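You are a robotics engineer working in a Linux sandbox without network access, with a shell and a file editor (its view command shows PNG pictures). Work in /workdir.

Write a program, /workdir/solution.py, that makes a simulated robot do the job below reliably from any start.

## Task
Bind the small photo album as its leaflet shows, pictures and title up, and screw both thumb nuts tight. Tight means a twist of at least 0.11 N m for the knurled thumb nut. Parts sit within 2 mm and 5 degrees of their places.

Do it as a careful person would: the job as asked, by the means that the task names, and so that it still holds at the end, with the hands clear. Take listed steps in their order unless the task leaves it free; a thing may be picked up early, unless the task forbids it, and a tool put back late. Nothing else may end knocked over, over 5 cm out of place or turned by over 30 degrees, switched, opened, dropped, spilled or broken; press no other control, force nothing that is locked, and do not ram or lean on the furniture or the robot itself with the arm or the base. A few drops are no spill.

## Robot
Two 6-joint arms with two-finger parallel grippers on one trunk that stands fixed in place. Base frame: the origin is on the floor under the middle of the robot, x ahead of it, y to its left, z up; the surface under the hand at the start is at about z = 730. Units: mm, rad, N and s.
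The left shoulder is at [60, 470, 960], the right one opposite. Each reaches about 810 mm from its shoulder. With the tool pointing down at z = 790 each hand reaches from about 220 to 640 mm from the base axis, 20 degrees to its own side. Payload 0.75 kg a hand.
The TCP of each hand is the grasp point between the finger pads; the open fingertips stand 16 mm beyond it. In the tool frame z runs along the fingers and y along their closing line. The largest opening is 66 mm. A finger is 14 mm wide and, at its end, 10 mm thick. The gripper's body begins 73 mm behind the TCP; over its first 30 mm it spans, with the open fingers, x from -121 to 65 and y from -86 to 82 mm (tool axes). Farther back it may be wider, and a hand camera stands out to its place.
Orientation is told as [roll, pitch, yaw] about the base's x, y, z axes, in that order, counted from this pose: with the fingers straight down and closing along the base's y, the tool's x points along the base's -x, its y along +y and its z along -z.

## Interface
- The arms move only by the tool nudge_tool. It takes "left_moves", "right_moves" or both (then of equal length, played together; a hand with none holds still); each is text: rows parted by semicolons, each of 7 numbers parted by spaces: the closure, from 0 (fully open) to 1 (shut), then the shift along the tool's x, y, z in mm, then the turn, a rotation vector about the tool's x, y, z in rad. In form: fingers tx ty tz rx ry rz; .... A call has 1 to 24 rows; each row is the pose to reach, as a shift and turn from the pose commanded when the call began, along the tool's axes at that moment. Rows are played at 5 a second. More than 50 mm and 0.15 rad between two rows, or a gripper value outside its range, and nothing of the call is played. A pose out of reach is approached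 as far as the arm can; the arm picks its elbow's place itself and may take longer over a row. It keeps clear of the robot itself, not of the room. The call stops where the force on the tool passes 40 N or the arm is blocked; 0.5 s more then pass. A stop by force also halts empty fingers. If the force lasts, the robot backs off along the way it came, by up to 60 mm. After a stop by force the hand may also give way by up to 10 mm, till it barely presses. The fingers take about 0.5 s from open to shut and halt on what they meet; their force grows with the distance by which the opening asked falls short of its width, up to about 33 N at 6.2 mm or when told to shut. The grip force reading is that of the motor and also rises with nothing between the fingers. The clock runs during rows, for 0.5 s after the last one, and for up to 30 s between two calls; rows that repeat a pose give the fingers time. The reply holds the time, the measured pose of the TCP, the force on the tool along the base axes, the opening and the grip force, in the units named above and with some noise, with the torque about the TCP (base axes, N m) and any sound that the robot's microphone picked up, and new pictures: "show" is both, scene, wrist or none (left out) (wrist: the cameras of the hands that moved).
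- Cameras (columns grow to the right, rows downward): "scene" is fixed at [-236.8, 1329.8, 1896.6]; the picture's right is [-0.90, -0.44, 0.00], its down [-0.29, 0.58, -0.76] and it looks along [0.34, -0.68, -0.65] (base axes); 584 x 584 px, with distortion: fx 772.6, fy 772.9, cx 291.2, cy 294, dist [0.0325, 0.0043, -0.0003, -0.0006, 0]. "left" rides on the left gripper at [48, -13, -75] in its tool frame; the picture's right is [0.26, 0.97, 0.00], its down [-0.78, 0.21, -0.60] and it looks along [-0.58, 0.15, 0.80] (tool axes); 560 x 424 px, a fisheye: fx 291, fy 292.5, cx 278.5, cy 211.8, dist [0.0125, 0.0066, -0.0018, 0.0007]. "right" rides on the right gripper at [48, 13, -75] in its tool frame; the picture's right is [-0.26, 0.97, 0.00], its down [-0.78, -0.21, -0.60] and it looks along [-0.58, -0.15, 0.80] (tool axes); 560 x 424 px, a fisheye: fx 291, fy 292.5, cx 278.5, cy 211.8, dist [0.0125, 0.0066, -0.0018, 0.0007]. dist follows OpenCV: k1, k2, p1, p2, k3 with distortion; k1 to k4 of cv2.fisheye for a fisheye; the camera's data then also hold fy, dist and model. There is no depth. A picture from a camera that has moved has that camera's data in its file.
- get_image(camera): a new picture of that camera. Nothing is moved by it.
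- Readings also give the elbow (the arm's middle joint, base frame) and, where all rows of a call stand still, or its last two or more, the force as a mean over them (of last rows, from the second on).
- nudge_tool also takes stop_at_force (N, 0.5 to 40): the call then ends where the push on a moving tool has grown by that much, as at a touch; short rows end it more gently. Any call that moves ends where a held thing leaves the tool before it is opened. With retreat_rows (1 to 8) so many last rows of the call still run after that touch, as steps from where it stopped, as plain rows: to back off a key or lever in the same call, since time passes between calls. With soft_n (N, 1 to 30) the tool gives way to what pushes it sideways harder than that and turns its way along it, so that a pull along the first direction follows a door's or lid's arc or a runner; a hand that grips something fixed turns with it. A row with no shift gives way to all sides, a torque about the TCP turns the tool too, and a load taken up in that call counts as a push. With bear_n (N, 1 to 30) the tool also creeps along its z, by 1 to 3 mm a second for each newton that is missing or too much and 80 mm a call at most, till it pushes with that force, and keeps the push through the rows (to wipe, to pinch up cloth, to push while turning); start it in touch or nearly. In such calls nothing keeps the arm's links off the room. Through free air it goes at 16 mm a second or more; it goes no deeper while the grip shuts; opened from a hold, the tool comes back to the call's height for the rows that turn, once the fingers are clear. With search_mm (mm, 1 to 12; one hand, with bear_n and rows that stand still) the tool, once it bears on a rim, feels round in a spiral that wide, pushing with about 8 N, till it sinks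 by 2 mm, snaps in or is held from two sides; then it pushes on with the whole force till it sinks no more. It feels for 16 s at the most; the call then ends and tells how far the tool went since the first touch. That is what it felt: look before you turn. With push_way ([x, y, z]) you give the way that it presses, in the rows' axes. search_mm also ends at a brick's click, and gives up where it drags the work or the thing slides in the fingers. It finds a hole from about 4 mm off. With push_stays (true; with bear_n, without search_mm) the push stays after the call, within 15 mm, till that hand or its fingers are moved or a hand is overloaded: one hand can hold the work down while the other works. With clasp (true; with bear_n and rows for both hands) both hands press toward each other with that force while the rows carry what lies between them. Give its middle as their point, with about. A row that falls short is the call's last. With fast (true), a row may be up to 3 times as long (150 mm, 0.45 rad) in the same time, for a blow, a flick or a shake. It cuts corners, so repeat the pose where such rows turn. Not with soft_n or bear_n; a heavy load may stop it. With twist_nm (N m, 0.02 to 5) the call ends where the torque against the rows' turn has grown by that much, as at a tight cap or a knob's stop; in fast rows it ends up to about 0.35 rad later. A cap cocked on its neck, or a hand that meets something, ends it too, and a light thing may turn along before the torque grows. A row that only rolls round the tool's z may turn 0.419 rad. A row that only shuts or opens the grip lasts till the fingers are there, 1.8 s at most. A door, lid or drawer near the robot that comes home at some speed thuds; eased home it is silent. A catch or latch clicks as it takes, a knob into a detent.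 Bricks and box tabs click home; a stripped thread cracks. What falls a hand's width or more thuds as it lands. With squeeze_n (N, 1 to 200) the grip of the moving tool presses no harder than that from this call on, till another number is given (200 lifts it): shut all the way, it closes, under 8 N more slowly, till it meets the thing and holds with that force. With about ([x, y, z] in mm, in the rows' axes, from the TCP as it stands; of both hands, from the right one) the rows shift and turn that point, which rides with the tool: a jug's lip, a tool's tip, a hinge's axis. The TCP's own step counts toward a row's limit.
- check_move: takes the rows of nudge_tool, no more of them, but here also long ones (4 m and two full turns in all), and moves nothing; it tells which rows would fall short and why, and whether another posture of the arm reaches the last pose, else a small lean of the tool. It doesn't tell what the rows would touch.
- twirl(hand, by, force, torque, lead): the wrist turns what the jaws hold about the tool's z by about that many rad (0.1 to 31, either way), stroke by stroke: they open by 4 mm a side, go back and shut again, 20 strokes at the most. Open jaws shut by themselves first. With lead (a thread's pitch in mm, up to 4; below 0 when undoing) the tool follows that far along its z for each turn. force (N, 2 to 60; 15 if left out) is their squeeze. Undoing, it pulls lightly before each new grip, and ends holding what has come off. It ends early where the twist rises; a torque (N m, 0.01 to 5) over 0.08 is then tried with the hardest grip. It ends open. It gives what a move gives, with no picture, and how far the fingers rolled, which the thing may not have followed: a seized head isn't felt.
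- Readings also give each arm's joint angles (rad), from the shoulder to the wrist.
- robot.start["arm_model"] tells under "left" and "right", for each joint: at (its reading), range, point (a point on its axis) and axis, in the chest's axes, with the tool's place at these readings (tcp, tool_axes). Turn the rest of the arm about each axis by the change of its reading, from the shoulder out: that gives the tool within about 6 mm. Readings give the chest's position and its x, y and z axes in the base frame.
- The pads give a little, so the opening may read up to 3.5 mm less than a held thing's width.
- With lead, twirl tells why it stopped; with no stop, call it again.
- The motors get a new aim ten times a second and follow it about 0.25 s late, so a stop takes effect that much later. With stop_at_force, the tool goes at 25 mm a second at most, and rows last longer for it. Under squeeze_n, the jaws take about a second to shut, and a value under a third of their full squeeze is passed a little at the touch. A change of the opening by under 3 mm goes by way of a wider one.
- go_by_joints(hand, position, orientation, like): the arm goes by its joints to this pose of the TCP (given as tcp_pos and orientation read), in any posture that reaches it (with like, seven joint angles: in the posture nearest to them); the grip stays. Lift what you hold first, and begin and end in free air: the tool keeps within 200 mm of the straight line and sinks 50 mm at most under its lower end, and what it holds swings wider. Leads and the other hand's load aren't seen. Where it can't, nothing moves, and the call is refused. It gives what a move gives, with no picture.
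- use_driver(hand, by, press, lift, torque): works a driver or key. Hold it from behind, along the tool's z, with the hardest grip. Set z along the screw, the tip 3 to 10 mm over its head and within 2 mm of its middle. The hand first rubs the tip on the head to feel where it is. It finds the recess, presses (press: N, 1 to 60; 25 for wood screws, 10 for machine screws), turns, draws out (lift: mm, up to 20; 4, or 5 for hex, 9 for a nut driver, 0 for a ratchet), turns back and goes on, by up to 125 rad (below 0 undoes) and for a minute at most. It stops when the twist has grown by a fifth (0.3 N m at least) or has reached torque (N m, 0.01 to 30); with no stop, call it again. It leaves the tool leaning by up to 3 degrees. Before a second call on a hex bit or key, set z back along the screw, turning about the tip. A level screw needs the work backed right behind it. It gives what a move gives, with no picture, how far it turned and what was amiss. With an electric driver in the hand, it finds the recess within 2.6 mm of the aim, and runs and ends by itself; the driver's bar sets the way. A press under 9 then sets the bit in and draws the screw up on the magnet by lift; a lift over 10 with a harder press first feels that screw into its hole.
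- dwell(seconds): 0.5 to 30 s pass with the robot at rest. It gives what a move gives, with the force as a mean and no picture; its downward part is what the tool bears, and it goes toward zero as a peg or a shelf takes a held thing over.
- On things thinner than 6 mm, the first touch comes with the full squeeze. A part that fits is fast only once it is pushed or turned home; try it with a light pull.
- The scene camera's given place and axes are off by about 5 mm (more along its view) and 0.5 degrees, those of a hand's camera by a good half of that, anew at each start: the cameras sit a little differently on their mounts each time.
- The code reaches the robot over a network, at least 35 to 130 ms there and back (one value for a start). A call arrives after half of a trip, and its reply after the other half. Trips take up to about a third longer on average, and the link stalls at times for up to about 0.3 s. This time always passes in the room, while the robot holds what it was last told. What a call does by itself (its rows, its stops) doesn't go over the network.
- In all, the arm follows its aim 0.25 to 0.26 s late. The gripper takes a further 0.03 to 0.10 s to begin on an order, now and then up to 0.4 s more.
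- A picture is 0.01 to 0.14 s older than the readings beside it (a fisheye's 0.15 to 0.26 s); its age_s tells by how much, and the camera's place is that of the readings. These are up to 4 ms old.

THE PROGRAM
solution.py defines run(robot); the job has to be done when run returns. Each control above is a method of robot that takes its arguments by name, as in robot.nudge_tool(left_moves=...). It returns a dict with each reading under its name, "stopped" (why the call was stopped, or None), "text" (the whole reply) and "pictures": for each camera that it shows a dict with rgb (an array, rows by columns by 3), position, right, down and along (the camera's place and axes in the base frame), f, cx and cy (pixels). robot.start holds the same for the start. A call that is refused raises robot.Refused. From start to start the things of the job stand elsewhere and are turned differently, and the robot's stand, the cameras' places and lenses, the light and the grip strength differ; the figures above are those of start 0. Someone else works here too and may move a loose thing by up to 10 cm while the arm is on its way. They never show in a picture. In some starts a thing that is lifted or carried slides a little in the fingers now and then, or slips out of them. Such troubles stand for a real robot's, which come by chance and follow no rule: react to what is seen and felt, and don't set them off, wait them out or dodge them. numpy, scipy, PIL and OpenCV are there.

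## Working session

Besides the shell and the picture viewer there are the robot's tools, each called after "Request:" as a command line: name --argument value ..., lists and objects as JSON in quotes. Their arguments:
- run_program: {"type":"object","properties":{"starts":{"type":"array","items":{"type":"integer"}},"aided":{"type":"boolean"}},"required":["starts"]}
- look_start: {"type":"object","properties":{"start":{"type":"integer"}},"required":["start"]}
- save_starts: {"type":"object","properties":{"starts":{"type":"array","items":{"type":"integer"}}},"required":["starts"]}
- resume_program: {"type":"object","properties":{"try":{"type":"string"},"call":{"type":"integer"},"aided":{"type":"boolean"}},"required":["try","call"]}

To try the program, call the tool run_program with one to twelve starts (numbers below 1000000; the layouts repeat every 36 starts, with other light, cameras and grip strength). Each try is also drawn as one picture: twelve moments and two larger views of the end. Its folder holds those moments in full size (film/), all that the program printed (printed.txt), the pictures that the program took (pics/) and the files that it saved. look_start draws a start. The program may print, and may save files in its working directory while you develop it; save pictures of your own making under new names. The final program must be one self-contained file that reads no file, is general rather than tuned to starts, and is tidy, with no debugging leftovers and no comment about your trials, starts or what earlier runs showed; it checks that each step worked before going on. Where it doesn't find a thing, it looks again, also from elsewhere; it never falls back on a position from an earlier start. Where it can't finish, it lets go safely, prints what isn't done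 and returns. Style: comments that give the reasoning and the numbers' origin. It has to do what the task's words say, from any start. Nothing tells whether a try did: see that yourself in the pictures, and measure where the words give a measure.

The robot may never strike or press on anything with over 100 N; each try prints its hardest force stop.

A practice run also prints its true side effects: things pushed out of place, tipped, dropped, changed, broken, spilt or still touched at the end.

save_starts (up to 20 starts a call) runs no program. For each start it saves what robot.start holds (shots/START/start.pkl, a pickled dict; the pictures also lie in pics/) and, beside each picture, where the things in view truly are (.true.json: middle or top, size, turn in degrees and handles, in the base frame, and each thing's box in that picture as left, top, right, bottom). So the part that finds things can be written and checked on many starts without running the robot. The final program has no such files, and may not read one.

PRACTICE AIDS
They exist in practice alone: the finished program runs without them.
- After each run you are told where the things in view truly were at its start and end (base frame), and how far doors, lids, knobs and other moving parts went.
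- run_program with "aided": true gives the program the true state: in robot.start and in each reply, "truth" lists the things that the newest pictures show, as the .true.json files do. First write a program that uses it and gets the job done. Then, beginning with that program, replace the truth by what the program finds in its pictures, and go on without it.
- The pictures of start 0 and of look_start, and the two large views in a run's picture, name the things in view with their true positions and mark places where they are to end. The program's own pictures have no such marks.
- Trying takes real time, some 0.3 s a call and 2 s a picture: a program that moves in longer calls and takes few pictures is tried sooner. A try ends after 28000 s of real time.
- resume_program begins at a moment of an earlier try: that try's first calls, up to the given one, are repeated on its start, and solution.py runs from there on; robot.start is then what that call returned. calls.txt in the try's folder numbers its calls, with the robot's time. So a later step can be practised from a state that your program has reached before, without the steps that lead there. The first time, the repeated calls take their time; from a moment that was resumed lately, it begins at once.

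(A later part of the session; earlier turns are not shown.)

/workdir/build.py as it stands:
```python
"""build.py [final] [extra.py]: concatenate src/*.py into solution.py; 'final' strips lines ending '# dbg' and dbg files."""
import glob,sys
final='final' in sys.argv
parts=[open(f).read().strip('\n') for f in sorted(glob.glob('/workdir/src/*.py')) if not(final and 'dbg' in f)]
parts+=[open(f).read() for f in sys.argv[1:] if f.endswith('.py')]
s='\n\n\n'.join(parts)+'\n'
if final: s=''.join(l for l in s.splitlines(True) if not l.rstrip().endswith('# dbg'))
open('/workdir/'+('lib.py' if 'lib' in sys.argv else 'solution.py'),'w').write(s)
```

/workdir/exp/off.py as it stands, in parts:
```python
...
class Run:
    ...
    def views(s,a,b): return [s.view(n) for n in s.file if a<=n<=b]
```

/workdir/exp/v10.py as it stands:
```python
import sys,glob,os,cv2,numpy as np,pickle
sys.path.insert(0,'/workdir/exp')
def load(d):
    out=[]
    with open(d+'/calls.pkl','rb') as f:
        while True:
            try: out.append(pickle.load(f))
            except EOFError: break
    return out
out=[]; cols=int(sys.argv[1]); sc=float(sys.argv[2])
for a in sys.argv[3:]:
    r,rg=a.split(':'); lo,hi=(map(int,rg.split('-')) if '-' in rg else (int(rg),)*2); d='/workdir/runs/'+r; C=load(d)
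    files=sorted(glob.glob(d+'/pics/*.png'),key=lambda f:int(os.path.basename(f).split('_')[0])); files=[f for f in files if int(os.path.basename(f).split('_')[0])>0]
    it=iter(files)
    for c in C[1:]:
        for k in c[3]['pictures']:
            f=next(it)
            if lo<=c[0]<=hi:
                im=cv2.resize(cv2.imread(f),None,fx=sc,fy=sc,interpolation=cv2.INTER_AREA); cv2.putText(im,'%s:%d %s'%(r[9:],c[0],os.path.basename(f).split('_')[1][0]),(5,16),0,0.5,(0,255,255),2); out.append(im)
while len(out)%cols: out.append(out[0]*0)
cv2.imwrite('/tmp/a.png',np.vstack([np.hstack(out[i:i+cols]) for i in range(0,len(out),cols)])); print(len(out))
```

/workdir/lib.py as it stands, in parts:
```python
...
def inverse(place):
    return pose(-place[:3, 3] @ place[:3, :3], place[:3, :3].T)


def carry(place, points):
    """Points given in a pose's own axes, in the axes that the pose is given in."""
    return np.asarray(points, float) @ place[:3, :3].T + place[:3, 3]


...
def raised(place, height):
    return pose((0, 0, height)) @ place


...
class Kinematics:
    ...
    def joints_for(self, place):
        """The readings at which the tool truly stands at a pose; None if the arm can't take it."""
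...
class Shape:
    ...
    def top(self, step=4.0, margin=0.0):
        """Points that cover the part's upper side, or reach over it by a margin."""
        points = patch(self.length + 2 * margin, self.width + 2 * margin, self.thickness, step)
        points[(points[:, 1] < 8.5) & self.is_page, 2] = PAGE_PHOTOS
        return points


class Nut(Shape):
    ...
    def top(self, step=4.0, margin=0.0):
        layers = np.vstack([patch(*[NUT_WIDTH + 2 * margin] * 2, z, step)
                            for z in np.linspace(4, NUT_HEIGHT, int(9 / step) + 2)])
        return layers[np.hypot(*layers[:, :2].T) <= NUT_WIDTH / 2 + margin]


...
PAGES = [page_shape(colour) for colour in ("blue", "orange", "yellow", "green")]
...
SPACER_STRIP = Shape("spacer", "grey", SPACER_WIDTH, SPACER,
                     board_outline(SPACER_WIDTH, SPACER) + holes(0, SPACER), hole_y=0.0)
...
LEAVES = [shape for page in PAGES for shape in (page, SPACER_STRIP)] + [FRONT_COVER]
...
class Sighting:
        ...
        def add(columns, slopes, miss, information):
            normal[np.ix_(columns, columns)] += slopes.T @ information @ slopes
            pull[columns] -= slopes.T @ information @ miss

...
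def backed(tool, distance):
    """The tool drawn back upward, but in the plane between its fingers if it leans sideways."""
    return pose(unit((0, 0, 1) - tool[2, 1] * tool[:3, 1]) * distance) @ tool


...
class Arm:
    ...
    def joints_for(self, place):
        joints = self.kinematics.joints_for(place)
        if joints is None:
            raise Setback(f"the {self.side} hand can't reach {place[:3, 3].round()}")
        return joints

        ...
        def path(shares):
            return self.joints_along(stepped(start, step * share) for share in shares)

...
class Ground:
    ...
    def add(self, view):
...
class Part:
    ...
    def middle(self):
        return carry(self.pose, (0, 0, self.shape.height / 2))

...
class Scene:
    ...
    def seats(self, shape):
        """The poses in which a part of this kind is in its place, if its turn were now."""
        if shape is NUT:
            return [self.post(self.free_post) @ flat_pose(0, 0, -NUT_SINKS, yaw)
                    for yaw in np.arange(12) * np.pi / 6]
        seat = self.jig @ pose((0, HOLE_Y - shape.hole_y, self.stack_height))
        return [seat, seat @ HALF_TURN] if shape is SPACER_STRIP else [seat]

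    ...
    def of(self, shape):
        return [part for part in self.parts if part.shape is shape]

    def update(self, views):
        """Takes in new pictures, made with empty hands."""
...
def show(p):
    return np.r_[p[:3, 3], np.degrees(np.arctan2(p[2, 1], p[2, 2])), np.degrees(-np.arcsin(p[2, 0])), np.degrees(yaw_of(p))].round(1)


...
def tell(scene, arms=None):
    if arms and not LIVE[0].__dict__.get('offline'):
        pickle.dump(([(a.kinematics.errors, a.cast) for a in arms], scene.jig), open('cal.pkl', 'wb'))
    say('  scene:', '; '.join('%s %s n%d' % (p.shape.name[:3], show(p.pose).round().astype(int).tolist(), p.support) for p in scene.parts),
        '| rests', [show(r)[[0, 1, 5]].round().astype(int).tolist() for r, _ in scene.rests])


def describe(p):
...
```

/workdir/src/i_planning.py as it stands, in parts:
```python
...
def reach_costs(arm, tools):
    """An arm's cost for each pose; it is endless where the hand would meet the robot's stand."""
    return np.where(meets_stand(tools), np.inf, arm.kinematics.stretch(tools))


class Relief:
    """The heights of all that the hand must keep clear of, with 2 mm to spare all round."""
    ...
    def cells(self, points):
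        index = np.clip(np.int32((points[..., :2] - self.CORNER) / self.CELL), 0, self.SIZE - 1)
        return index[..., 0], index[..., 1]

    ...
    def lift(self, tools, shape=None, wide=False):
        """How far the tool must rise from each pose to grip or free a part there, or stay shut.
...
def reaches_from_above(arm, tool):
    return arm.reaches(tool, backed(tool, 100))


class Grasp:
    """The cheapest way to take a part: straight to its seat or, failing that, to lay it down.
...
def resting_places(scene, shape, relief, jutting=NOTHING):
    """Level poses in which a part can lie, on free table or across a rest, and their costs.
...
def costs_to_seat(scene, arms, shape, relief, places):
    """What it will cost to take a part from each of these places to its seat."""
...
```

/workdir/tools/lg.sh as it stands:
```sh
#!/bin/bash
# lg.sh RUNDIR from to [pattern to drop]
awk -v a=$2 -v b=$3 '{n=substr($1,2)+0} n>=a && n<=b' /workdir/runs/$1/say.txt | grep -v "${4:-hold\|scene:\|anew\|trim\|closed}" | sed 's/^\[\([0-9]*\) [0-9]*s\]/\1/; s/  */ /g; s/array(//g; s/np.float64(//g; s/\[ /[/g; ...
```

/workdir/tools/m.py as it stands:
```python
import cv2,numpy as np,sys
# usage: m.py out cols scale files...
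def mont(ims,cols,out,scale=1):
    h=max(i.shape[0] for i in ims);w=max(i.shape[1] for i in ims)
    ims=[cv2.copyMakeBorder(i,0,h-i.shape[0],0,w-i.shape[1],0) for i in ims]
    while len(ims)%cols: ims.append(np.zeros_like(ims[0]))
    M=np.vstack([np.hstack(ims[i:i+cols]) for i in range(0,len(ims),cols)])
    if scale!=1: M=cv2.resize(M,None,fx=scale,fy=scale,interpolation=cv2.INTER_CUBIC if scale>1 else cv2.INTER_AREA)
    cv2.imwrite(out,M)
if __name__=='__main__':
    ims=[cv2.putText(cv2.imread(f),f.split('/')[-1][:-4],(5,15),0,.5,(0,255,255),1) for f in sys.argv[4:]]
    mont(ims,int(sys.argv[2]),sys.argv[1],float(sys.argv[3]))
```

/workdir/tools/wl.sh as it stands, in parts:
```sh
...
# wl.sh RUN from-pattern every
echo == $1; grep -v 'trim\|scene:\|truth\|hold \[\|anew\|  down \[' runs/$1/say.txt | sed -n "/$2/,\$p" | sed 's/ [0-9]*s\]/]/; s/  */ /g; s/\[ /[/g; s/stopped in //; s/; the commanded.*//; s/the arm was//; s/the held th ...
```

View /tmp/a.png

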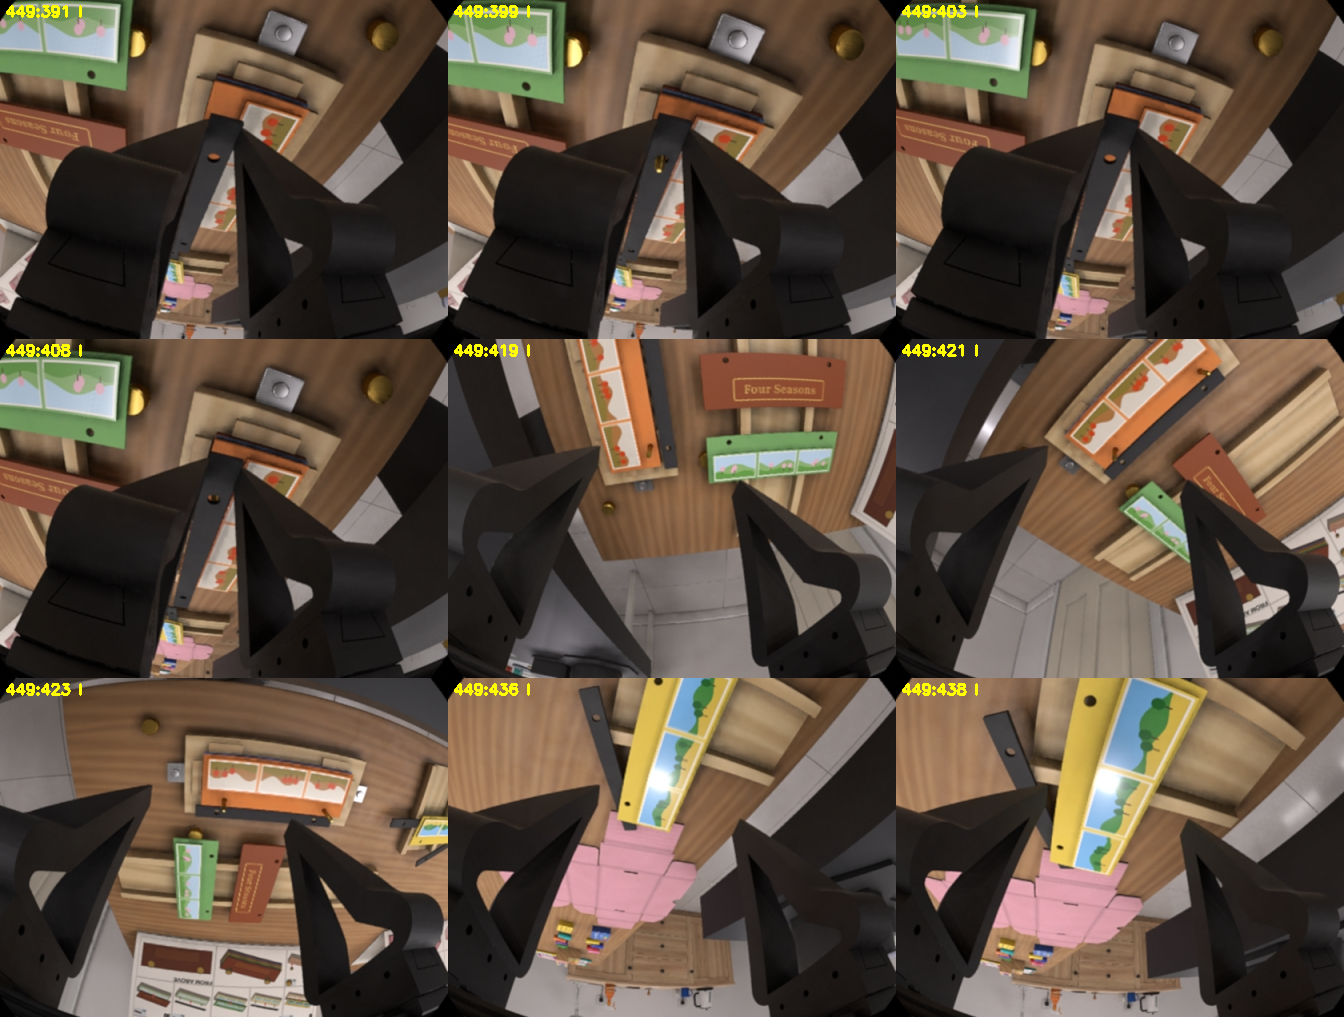

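```bash
cd /workdir; grep -v 'trim\|truth\|hold \[\|anew\|  down \[\| pull \|closed\| over \|free \[\|STOP \[\| in \[\|PLACED\|hook\|slid\|scene' runs/038_start453/say.txt | sed 's/ [0-9]*s\]/]/; s/  */ /g; s/\[ /[/g; s/; the commanded.*//; s/np.float64//g; s/array//g; s/PLAN //' | cut -c1-130 | head -125 | awk 'NR>3'; for s in 456 457 465 439 433 448 464 467 461; do echo == $s; grep 'SETBACK\|search for\|PLAN Drag' runs/038_start$s/say.txt | sed 's/ [0-9]*s\]/]/; s/; the commanded.*//; s/  */ /g' | cut -c1-130; done
```

```text
[56] Grasp blue page left cost 3.7 at [287.1 411.7 748.8 -1. 0.1 116.9] n353 off 5 tilt -10 ask -0 lift 0.8 direct
[70] rider? spacer up 0 0.00 down 8 0.10
[70] rider? spacer up 5 0.11 down 28 0.46
[70] rider? spacer up 0 0.01 down 1 0.01
[93] DONE blue page
[93] Grasp spacer left cost 1.2 at [358. 367.4 747.4 -0.4 -0.1 81.5] n337 off 15 tilt 15 ask 0 lift 0.0 direct
[131] DONE spacer
[133] Grasp orange page right cost 4.0 at [471.2 -73. 744.7 -0.4 0.3 -2.3] n485 off 15 tilt 10 ask -0 lift 0.0 
[149] lay down False
[159] Grasp orange page right cost 4.0 at [471.3 -73.1 744.7 1.5 0.4 -2.2] n256 off 15 tilt 10 ask -0 lift 0.0 
[176] lay down False
[186] Grasp orange page right cost 4.0 at [470.3 -73.4 744.9 1.6 0.3 -2.3] n263 off 15 tilt 10 ask 0 lift 0.0 
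[201] lay down False
[211] Grasp orange page right cost 4.0 at [469.8 -72.1 744.7 1.1 0.2 -2.3] n253 off 15 tilt 10 ask -0 lift 0.0 
[226] lay down False
[236] Grasp orange page right cost 4.0 at [469.7 -71.1 745.1 1.8 0.3 -2.3] n255 off 15 tilt 10 ask 0 lift 0.0 
[251] lay down False
[261] Grasp orange page right cost 4.0 at [469.6 -71.3 744.8 1.7 0.3 -2.3] n257 off 15 tilt 10 ask 0 lift 0.0 
[276] lay down False
[286] Grasp orange page right cost 4.0 at [468.9 -71.1 744.8 1.6 0.4 -2.4] n256 off 15 tilt 10 ask 0 lift 0.0 
[301] lay down False
[311] Grasp orange page right cost 4.0 at [471.7 -68.8 744.7 1.5 0.3 -2.5] n261 off 15 tilt 10 ask 0 lift 0.0 
[326] lay down False
[336] Grasp orange page right cost 4.0 at [470.3 -69.1 744.7 1.5 0.3 -2.2] n248 off 15 tilt 10 ask -0 lift 0.0 
[351] lay down False
[361] Grasp orange page right cost 4.0 at [470. -69.4 744.8 1.7 0.3 -2.3] n258 off 15 tilt 10 ask -0 lift 0.0 
[380] lay down False
[390] Grasp orange page right cost 4.0 at [470.4 -69.4 744.7 1.5 0.3 -2.7] n250 off 15 tilt 10 ask -0 lift 0.0 
[407] lay down False
[417] Grasp orange page right cost 4.0 at [470.3 -68.9 744.7 1.5 0.3 -2.9] n263 off 15 tilt 10 ask 0 lift 0.0 
[433] lay down False
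[443] Grasp orange page right cost 4.0 at [469.4 -69.1 744.6 0.9 0.1 -2.8] n248 off 15 tilt 10 ask 0 lift 0.0 
[460] lay down False
[470] Grasp orange page right cost 4.0 at [469.1 -69.6 744.9 1.7 0.4 -3. ] n257 off 15 tilt 10 ask 0 lift 0.0 
[488] lay down False
[498] Grasp orange page right cost 4.0 at [470.3 -68.1 744.7 1.3 0.2 -4.6] n259 off 15 tilt 10 ask 0 lift 0.0 
[516] lay down False
[526] Grasp orange page right cost 4.0 at [469.8 -67.6 744.8 1.5 0.3 -4.6] n255 off 15 tilt 10 ask 0 lift 0.0 
[541] lay down False
[551] Grasp orange page right cost 4.0 at [469.6 -67.7 744.7 1.7 0.3 -4.6] n252 off 15 tilt 10 ask 0 lift 0.0 
[566] lay down False
[576] Grasp orange page right cost 4.0 at [470.2 -66.1 744.8 1.6 0.3 -4.8] n264 off 15 tilt 10 ask 0 lift 0.0 
[591] lay down False
[601] Grasp orange page right cost 4.0 at [469.3 -67.5 744.8 1.5 0.3 -4.9] n256 off 15 tilt 10 ask 0 lift 0.0 
[616] lay down False
[626] Grasp orange page right cost 4.0 at [468.6 -68.6 744.2 1.4 0.2 -5.1] n256 off 15 tilt 10 ask 0 lift 0.0 
[641] lay down False
[651] Grasp orange page right cost 4.0 at [469.5 -66.8 744.9 1.5 0.4 -4.9] n261 off 15 tilt 10 ask 0 lift 0.0 
[668] lay down False
[678] Grasp orange page right cost 4.0 at [469.5 -66.8 744.7 1.6 0.3 -5. ] n261 off 15 tilt 10 ask 0 lift 0.0 
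[694] lay down False
[704] Grasp orange page right cost 4.0 at [470.7 -65.6 744.6 1.5 0.3 -5.2] n260 off 15 tilt 10 ask 0 lift 0.0 
[725] lay down False
[735] Grasp orange page right cost 4.0 at [469.4 -65.2 744.5 1.2 0.2 -5. ] n253 off 15 tilt 10 ask 0 lift 0.0 
[752] lay down False
[762] Grasp orange page right cost 4.0 at [469.4 -65.2 744.5 1.7 0.3 -5.2] n256 off 15 tilt 10 ask 0 lift 0.0 
[781] ! nudge_tool stopped in row 7 (right hand): the held thing left the tool
[781] SETBACK the arm was stopped in row 7 (right hand): the held thing left the tool
[791] Grasp orange page right cost 4.1 at [468.1 -63.7 744.9 -0.1 0.2 -6.1] n390 off 15 tilt -20 ask 0 lift 0.0 
[806] lay down [459.9 -60. 746. 0. -0. -3. ]
[816] Grasp orange page right cost 4.7 at [459.9 -60. 746. 0. -0. -3. ] n328 off 15 tilt -20 ask 0 lift 0.0 
[832] lay down [280. -88. 733.7 0. -0. 150. ]
[833] ! nudge_tool stopped in row 5 (right hand): the held thing left the tool
[833] SETBACK the arm was stopped in row 5 (right hand): the held thing left the tool
[843] Grasp orange page right cost 4.2 at [477.3 -67.5 744.7 -0.2 0.2 -17.7] n387 off 15 tilt -30 ask -0 lift 0.0 
[861] lay down [280. -88. 732.6 0. -0. 150. ]
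[874] Grasp orange page left cost 0.9 at [280. -88. 732.6 0. -0. 150. ] n324 off -5 tilt 10 ask 0 lift 0.0 direct
[907] DONE orange page
[907] Grasp spacer left cost 3.2 at [269.9 379.7 746.4 -13.2 0.4 81.2] n141 off 25 tilt 25 ask -13 lift 0.0 direct
[950] DONE spacer
[950] Grasp yellow page left cost 1.1 at [515.6 291.4 746.9 -12.9 5.2 111.3] n624 off 15 tilt -0 ask -0 lift 0.0 direct
[989] DONE yellow page
[989] Grasp spacer left cost 4.2 at [423.2 180.4 742.1 -9.3 -8.3 39.8] n118 off 35 tilt 2 ask -9 lift 0.4 
[1005] lay down [472.1 230.3 746. 0. -0. -3. ]
[1015] Grasp spacer left cost 0.0 at [472.1 230.3 746. 0. -0. -3. ] n170 off 15 tilt -0 ask 0 lift 0.0 direct
[1053] DONE spacer
[1053] Grasp green page left cost 1.8 at [475.7 16.3 745.8 1.3 0.5 -2.2] n192 off 65 tilt -0 ask -0 lift 0.0 direct
[1086] DONE green page
[1086] Pull spacer left cost 7.4 at [226.8 389.2 746.3 -8.1 0.5 83.1] n49 off -2 tilt 30 ask -11 [89.35 -10.79 0. ]
[1105] Grasp spacer left cost 1.6 at [313.8 379.7 745.5 -0.2 -0.2 82.4] n267 off 15 tilt 20 ask 0 lift 0.0 direct
[1137] press down (([1.38, 1.46]), ([6.67, 1.99]))
[1144] DONE spacer
[1144] Grasp front cover left cost 0.1 at [480.3 106.4 744.8 -0.5 -0.1 -2.7] n196 off 15 tilt 0 ask -0 lift 0.0 direct
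[1178] DONE front cover
[1179] Grasp thumb nut right cost 0.1 at [358. -70. 729.9 -1.8 0.7 -0.1] n31 off 0 tilt -5 ask 2 lift 0.0 direct
[1202] gauge 0.8
[1214] DONE thumb nut
[1281] ! nudge_tool stopped in row 8 (left hand): the torque grew by the amount asked
[1303] ! nudge_tool stopped in row 7 (left hand): the torque grew by the amount asked
[1316] ! nudge_tool stopped in row 4 (left hand): the torque grew by the amount asked
[1320] Grasp thumb nut left cost 0.3 at [346.8 89.1 730.1 0.2 3.5 -0.1] n43 off 1 tilt -5 ask 0 lift 0.0 direct
[1341] SETBACK the fingers missed the thumb nut 
[1351] Grasp thumb nut left cost 0.2 at [347.5 89.7 730.4 0.8 -2. -0. ] n68 off -0 tilt 5 ask -1 lift 0.0 direct
[1374] gauge 0.4
[1390] DONE thumb nut
[1470] ! nudge_tool stopped in row 7 (left hand): the torque grew by the amount asked
[1484] ! nudge_tool stopped in row 6 (left hand): the torque grew by the amount asked
== 456
[110] SETBACK the spacer comes up with the blue page 
[255] SETBACK the right hand missed its grip on a page and its spacer 
[783] SETBACK the nut doesn't go onto its post 
== 457
[370] SETBACK the spacer has slipped 
[519] search for spacer
[575] SETBACK the fingers missed the spacer 
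[602] SETBACK the fingers missed the spacer 
== 465
[279] SETBACK the spacer comes up with the yellow page 
[310] SETBACK the yellow page comes up with the spacer 
== 439
[81] SETBACK the arm was stopped in row 14 (left hand): the held thing left the tool
== 433
[212] SETBACK the fingers missed the orange page 
[236] SETBACK the fingers missed the orange page 
[440] SETBACK the fingers missed the spacer 
[494] SETBACK the fingers missed the spacer 
[518] SETBACK the fingers missed the spacer 
[543] SETBACK the fingers missed the spacer 
[568] SETBACK the fingers missed the spacer 
[590] SETBACK the fingers missed the spacer 
[613] SETBACK the fingers missed the spacer 
== 448
[348] SETBACK the fingers missed the spacer 
[484] SETBACK the fingers missed the spacer 
[495] search for spacer
[560] SETBACK the fingers missed the spacer 
== 464
[846] SETBACK there is no nut on the post 
== 467
[334] SETBACK the fingers missed the yellow page 
[361] SETBACK the fingers missed the yellow page 
== 461
[410] PLAN Drag spacer left cost 7.3 at [252.9 117.8 727.4 -2.1 -0.7 91.1] n84 off -0 tilt 17 ask 1 [ 27.94 -10.93 0. ]
[430] PLAN Drag spacer left cost 7.1 at [266.9 99.5 727.7 3.7 0.5 92.2] n255 off -0 tilt -0 ask 1 [ 12.52 -27.26 0. ]
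[516] SETBACK the arm was stopped in row 7 (right hand): the held thing left the tool
```

```bash
cd /workdir; f() { W=200 tools/lg.sh $1 $2 $3 'trim\|truth\|scene\|hold\|PLAN' | sed 's/spacer/sp/; s/Grasp//'; echo; }; f 038_start433 190 280; f 038_start433 420 660;  f 038_start448 325 385; f 038_start448 465 610; f 038_start457 555 640;  f 038_start467 315 400
```

```text
197 PLACED sp ([-0.1, -1.7, -0.7, 0.1, -0.7, 0.1]), 146, 0.68))
197 DONE sp
205 anew  orange page right cost 9.9 at [333.7 -249.4 740.6 25.5 0.2 -14.] n261 off 15 tilt -15 ask -3 lift 9.3 direct
210 down [-1.7 1.2 -0.8 0.2 0.1 -0.9]
212 closed 0.2 [-2. 1.1 -1.1 0.3 0. -0.7]
212 SETBACK the fingers missed the orange page 
229 anew  orange page right cost 10.1 at [334.8 -245.7 741.3 26.2 0.3 -14.4] n257 off 45 tilt -15 ask -3 lift 9.0 direct
234 down [-2.3 1.2 -1. 0.2 -0.3 -1.3]
236 closed 0.0 [-3.6 1.3 -1.1 0.2 -0.6 -1.4]
236 SETBACK the fingers missed the orange page 
252 anew  orange page right cost 7.6 at [331.3 -261.9 736.4 16.6 0.3 -27.3] n200 off 15 tilt 15 ask 3 lift 7.7 direct
256 down [0.6 -2.4 0.4 0.2 -0.1 -0.]
258 closed 54.2 [1. -3.1 0.3 0.4 0.1 0.2]
273 over [0.2 -0.2 -0.2 0.9 0.2 0.2]
275 in [0.9 -0.6 -11.1 1. 0.5 -0.] [-10.17 -11.23] lift 0.0

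425 PLACED green page ([0.6, -0.4, -0.7, 0.5, 0.4, 0.]), 290, 0.8))
425 DONE green page
434 anew  sp left cost 5.8 at [564.7 54.5 746.2 4.5 0.2 6.8] n302 off 25 tilt 25 ask -5 lift 4.8 direct
438 down [-1.7 -1.8 -1.2 1. -0.2 -0.2]
440 closed 0.1 [-1.5 -2. -1.8 1.1 -0.1 -0.3]
440 SETBACK the fingers missed the sp 
457 anew  sp left cost 11.9 at [564.2 55.3 745.9 -0.7 0. 1.] n163 off 55 tilt 15 ask 1 lift 6.4 direct
465 anew  sp left cost 20.3 at [564.6 55.1 745.6 -0.4 -0.4 1.] n164 off 5 tilt -30 ask -0 lift 7.6 
473 anew  sp left cost 15.9 at [564. 55.5 745.8 -1. -0.1 1.1] n169 off 55 tilt 15 ask 1 lift 7.2 direct
481 anew  sp left cost 20.1 at [564.5 55.3 745.7 -0.8 -0.3 1.1] n165 off -5 tilt 30 ask 1 lift 7.6 direct
488 anew  sp left cost 17.0 at [564.7 55.4 745.9 -0.8 -0.2 1.] n98 off -5 tilt 30 ask 1 lift 7.2 direct
492 down [-1.1 -0.3 0.3 -0.1 -0.1 -0.5]
494 closed 0.0 [-0.9 -0.4 0.5 0.2 -0.2 -0.5]
494 SETBACK the fingers missed the sp 
510 anew  sp left cost 21.9 at [565.3 56.6 744.7 0.5 -0.6 -1.4] n199 off -45 tilt 46 ask -1 lift 7.4 
516 down [-0.3 -0.5 -0.2 0.4 -0.2 1.1]
518 closed 0.0 [-0.1 -0.9 -0.4 0.5 -0.1 0.9]
518 SETBACK the fingers missed the sp 
536 anew  sp left cost 16.8 at [563.8 58.5 745.7 -1.1 -0.1 0.6] n146 off -25 tilt -20 ask -1 lift 7.2 direct
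541 down [-0.2 0.8 -0.7 -0.5 -0.1 -0.3]
543 closed 0.2 [-0.6 1.2 -0.9 -0.6 -0.1 -0.3]
543 SETBACK the fingers missed the sp 
559 anew  sp left cost 21.9 at [564.5 58.4 745.5 0.9 -0.2 0.6] n138 off 25 tilt 20 ask -1 lift 8.0 direct
566 down [0.5 0.8 -0.5 -0.5 -0.2 0.4]
568 closed 0.0 [-0.5 -0.1 -1.9 -0.5 -0.3 0.3]
568 SETBACK the fingers missed the sp 
584 anew  sp left cost 18.8 at [564.2 58.4 746.2 0.1 -0.1 0.5] n219 off -25 tilt 35 ask -0 lift 6.8 
588 down [0.1 -1.2 -0.2 0.1 -0.2 0.]
590 closed 0.0 [-0.5 -0.9 0. 0.2 -0.3 -0.1]
590 SETBACK the fingers missed the sp 
606 anew  sp left cost 15.9 at [564.1 58.4 745.8 -0.7 0.1 0.5] n163 off -5 tilt -25 ask -1 lift 6.6 direct
611 down [0.4 -0.8 -0.6 -0.3 -0.3 -0.]
613 closed 0.0 [0.6 -0.6 -0.1 -0.3 -0.1 -0.]
613 SETBACK the fingers missed the sp 
629 anew  sp left cost 8.3 at [563.8 58.2 746. 0.3 -0.2 0.4] n97 off 5 tilt 25 ask -0 lift 0.0 direct
633 down [0.8 1.3 2. -0.2 0.2 0.2]
635 closed 13.8 [1. 0.8 1.7 0. 0.2 0.]
650 over [-0.1 0.4 1.8 0.5 0.2 0.1]
652 in [-0.2 0.2 -6.5 0.6 0.4 0.2] [-6.04 -6.89] lift 8.1
659 PLACED sp ([0.8, -1.1, -0.3, 1.5, -0. , 0.2]), 122, 0.78))
659 DONE sp

330 anew  sp left cost 1.8 at [277.2 195.4 729.2 6.1 -0. 90.2] n63 off 25 tilt 10 ask -6 lift 3.3 direct
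339 unseen
342 anew  sp left cost 1.0 at [277.2 195.4 729.2 6.1 -0. 90.2] n63 off 25 tilt 10 ask -6 lift 3.3 direct
346 down [-0.6 -0. 0.7 0. 0.2 -0.1]
348 closed 0.2 [-0.6 -0.6 0.5 -0. 0.2 -0.2]
348 SETBACK the fingers missed the sp 
366 anew  sp left cost 1.8 at [278.9 205.3 730. 2.5 0.1 90.3] n59 off 15 tilt -15 ask 3 lift 2.5 direct
373 unseen
376 anew  sp left cost 1.5 at [420.3 365.6 746.7 0.8 0. 79.7] n74 off 15 tilt 5 ask -1 lift 0.0 direct
384 anew  sp left cost 0.8 at [420.3 365.7 746.3 0.9 -0.1 79.8] n170 off 15 tilt 5 ask -1 lift 0.0 direct

468 PLACED green page ([0.7, 0. , -1.6, 0.2, 0.1, -0.2]), 282, 0.79))
468 DONE green page
475 unseen
478 anew  sp left cost 0.9 at [278.9 205.3 730. 2.5 0.1 90.3] n59 off 25 tilt 10 ask -3 lift 2.4 direct
482 down [-0.6 -0.6 0.5 0.1 -0. -0.1]
484 closed 0.0 [-0.2 -0.6 0.2 0.1 0.1 -0.1]
484 SETBACK the fingers missed the sp 
495 search for sp
544 anew  sp left cost 1.8 at [279.2 205.8 729.9 1.1 0. 90.3] n54 off 15 tilt -15 ask 1 lift 2.6 direct
551 unseen
554 anew  sp left cost 1.0 at [279.2 205.8 729.9 1.1 0. 90.3] n54 off 15 tilt -15 ask 1 lift 2.6 direct
558 down [0.1 -0.6 0.5 -0. -0.1 -0.3]
560 closed 0.2 [-0.8 -0.7 0.2 -0. -0.1 -0.3]
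560 SETBACK the fingers missed the sp 
577 anew  sp left cost 4.1 at [496.6 416.3 743.8 -4.3 7.3 41.3] n184 off 25 tilt 2 ask -4 lift 0.0 
581 down [-0.7 -1.2 1.3 0.3 -0.1 -0.1]
583 closed 13.9 [-0.7 -0.5 1.3 0.2 -0.1 0.]
585 lay down [581.4 273.4 746. 0. -0. 10.5]
602 anew  sp left cost 0.3 at [581.4 273.8 747.5 -5.2 -1. 10.6] n182 off 15 tilt -6 ask -5 lift 0.0 direct
608 down [-0.3 0.5 0.3 0. 0.4 -0.2]
610 closed 14.0 [-0.7 0.9 0.3 -0.1 0.3 -0.3]

569 anew  sp right cost 40.8 at [216.7 -46.7 727.4 -2.6 -0.1 144.8] n113 off -5 tilt 25 ask 3 lift 10.8 direct
573 down [1.8 -0.4 0.6 -0. 0. -0.1]
575 closed 0.1 [1.8 -0.9 0.2 0. 0.2 0.]
575 SETBACK the fingers missed the sp 
592 anew  sp right cost 37.7 at [217.3 -47.4 728.2 0.9 -0.3 144.9] n113 off -5 tilt 25 ask -1 lift 10.0 direct
600 down [1.1 -0.4 0.9 -0.2 0. -0.6]
602 closed 0.1 [0.2 -1.5 0.3 0. -0.1 -0.7]
602 SETBACK the fingers missed the sp 
619 anew  sp right cost 33.7 at [216.8 -47. 728.2 2. 0.3 144.8] n119 off -25 tilt 40 ask -2 lift 9.1 
626 down [2.3 0.7 1.9 -0.5 0. -0.2]
628 closed 13.9 [2.5 0.7 1.8 -0.5 0.1 -0.2]
639 over [0.1 0. 3.3 0.1 0.1 -0.]

319 PLACED sp ([0.5, -0.1, -0. , 0.6, -0.2, -0.2]), 155, 0.75))
319 DONE sp
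326 anew  yellow page left cost 10.5 at [458.1 164. 736.1 17.7 -0.3 141.5] n284 off 25 tilt 5 ask 3 lift 8.4 
332 down [-2.5 -0.1 0.6 -0.1 -0.8 -0.5]
334 closed 0.2 [-3.2 0.8 0. -0.4 -0.9 -0.3]
334 SETBACK the fingers missed the yellow page 
351 anew  yellow page left cost 10.5 at [455. 159.6 736.3 17.7 -0.1 141.6] n267 off 15 tilt 5 ask -3 lift 8.4 
359 down [2.1 0.4 0.7 0.2 0. 0.7]
361 closed 0.0 [2.3 0.8 0.2 0.2 0. 0.6]
361 SETBACK the fingers missed the yellow page 
379 anew  yellow page left cost 6.2 at [453.5 162.7 728.1 0.6 -0.1 133.1] n232 off -15 tilt -0 ask -0 lift 4.9 
384 down [0.1 0.3 0.4 0.4 0.4 -0.8]
386 closed 57.1 [-0.4 0.4 0.3 0.3 0.2 -0.9]
388 lay down [294.6 85.7 746. 0. -0. 93.]
```

```bash
cd /workdir; python build.py lib; cd exp; cat > s6.py <<'EOF'
import sys; sys.path.insert(0,'/workdir/exp')
from off import *
R=Run('038_start453'); sc=R.scene; sc.update(R.views(0,54))
for v in R.views(55,160): sc.ground.add(v)
sc.parts=[p for p in sc.parts if p.shape is not PAGES[0]]
sc.parts.remove(min(sc.of(SPACER_STRIP),key=lambda p:np.linalg.norm(p.middle[:2]-(358,367))))
sc.stacked=LEAVES[:2]; tell(sc)
part=sc.of(PAGES[1])[0]; arms=R.arms
G=Grasp(sc,arms,part,sc.seats(part.shape),[]); print(describe(G)); arm=G.arm
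grasp=inverse(part.pose)@G.tool
shape, relief = part.shape, Relief(scene:=sc, part)
places, costs = resting_places(scene, shape, relief)
print(len(places)); costs += reach_costs(arm, places @ grasp)
order = np.argsort(costs)[:min(4000, np.isfinite(costs).sum())]
places, costs = places[order], costs[order]
seat=costs_to_seat(scene, arms, shape, relief, places); costs+=seat
lifts = relief.lift(places @ grasp, shape)
print(len(places))
import time; t=time.time()
k=0
for n,i in enumerate(np.argsort(costs + lifts / 8)):
    place = raised(places[i], lifts[i]); ok=reaches_from_above(arm, place @ grasp)
    if n<12 or ok:
        print(n,show(place),costs[i].round(1),seat[i].round(1),ok, arm.kinematics.joints_for(place@grasp), arm.kinematics.joints_for(backed(place@grasp,100)))
        k+=ok
        if k>5: break
print(time.time()-t)
g=sc.ground; im=np.uint8(np.dstack([g.pine,g.free,g.mailer]).clip(0,1)*255)
for p in sc.parts: im[g.cells(carry(p.pose,p.shape.top(1)))]=128
cv2.imwrite('/tmp/a.png',cv2.resize(im[::-1],None,fx=2,fy=2,interpolation=0))
EOF
python s6.py | cut -c1-330
```

```text
  scene: spa [423, 180, 745, -6, -8, 40] n336; spa [226, 389, 747, -3, 2, 84] n248; spa [269, 380, 745, -7, 3, 81] n164; ora [471, -73, 745, 0, 0, -2] n486; yel [516, 291, 745, -13, 5, 111] n625; gre [475, 16, 745, 0, 0, -2] n526; fro [479, 105, 746, -1, 0, -2] n544; thu [358, -71, 728, -3, 0, 0] n112; thu [346, 89, 730, -1, 5, 
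Grasp orange page right cost 4.0 at [471.2 -73.  744.7  -0.4   0.3  -2.3] n486 off 15 tilt 10 ask 0 lift 0.0 
1278
0
2.5987625122070312e-05
```

```bash
cd /workdir; python tools/m.py /tmp/b.png 3 1.0 /tmp/a.png runs/038_start453/film/02*.png; python exp/v10.py 4 0.6 038_start433:430-436 038_start433:484-490 038_start448:326-343 038_start433:200-206
```

```text
12
```

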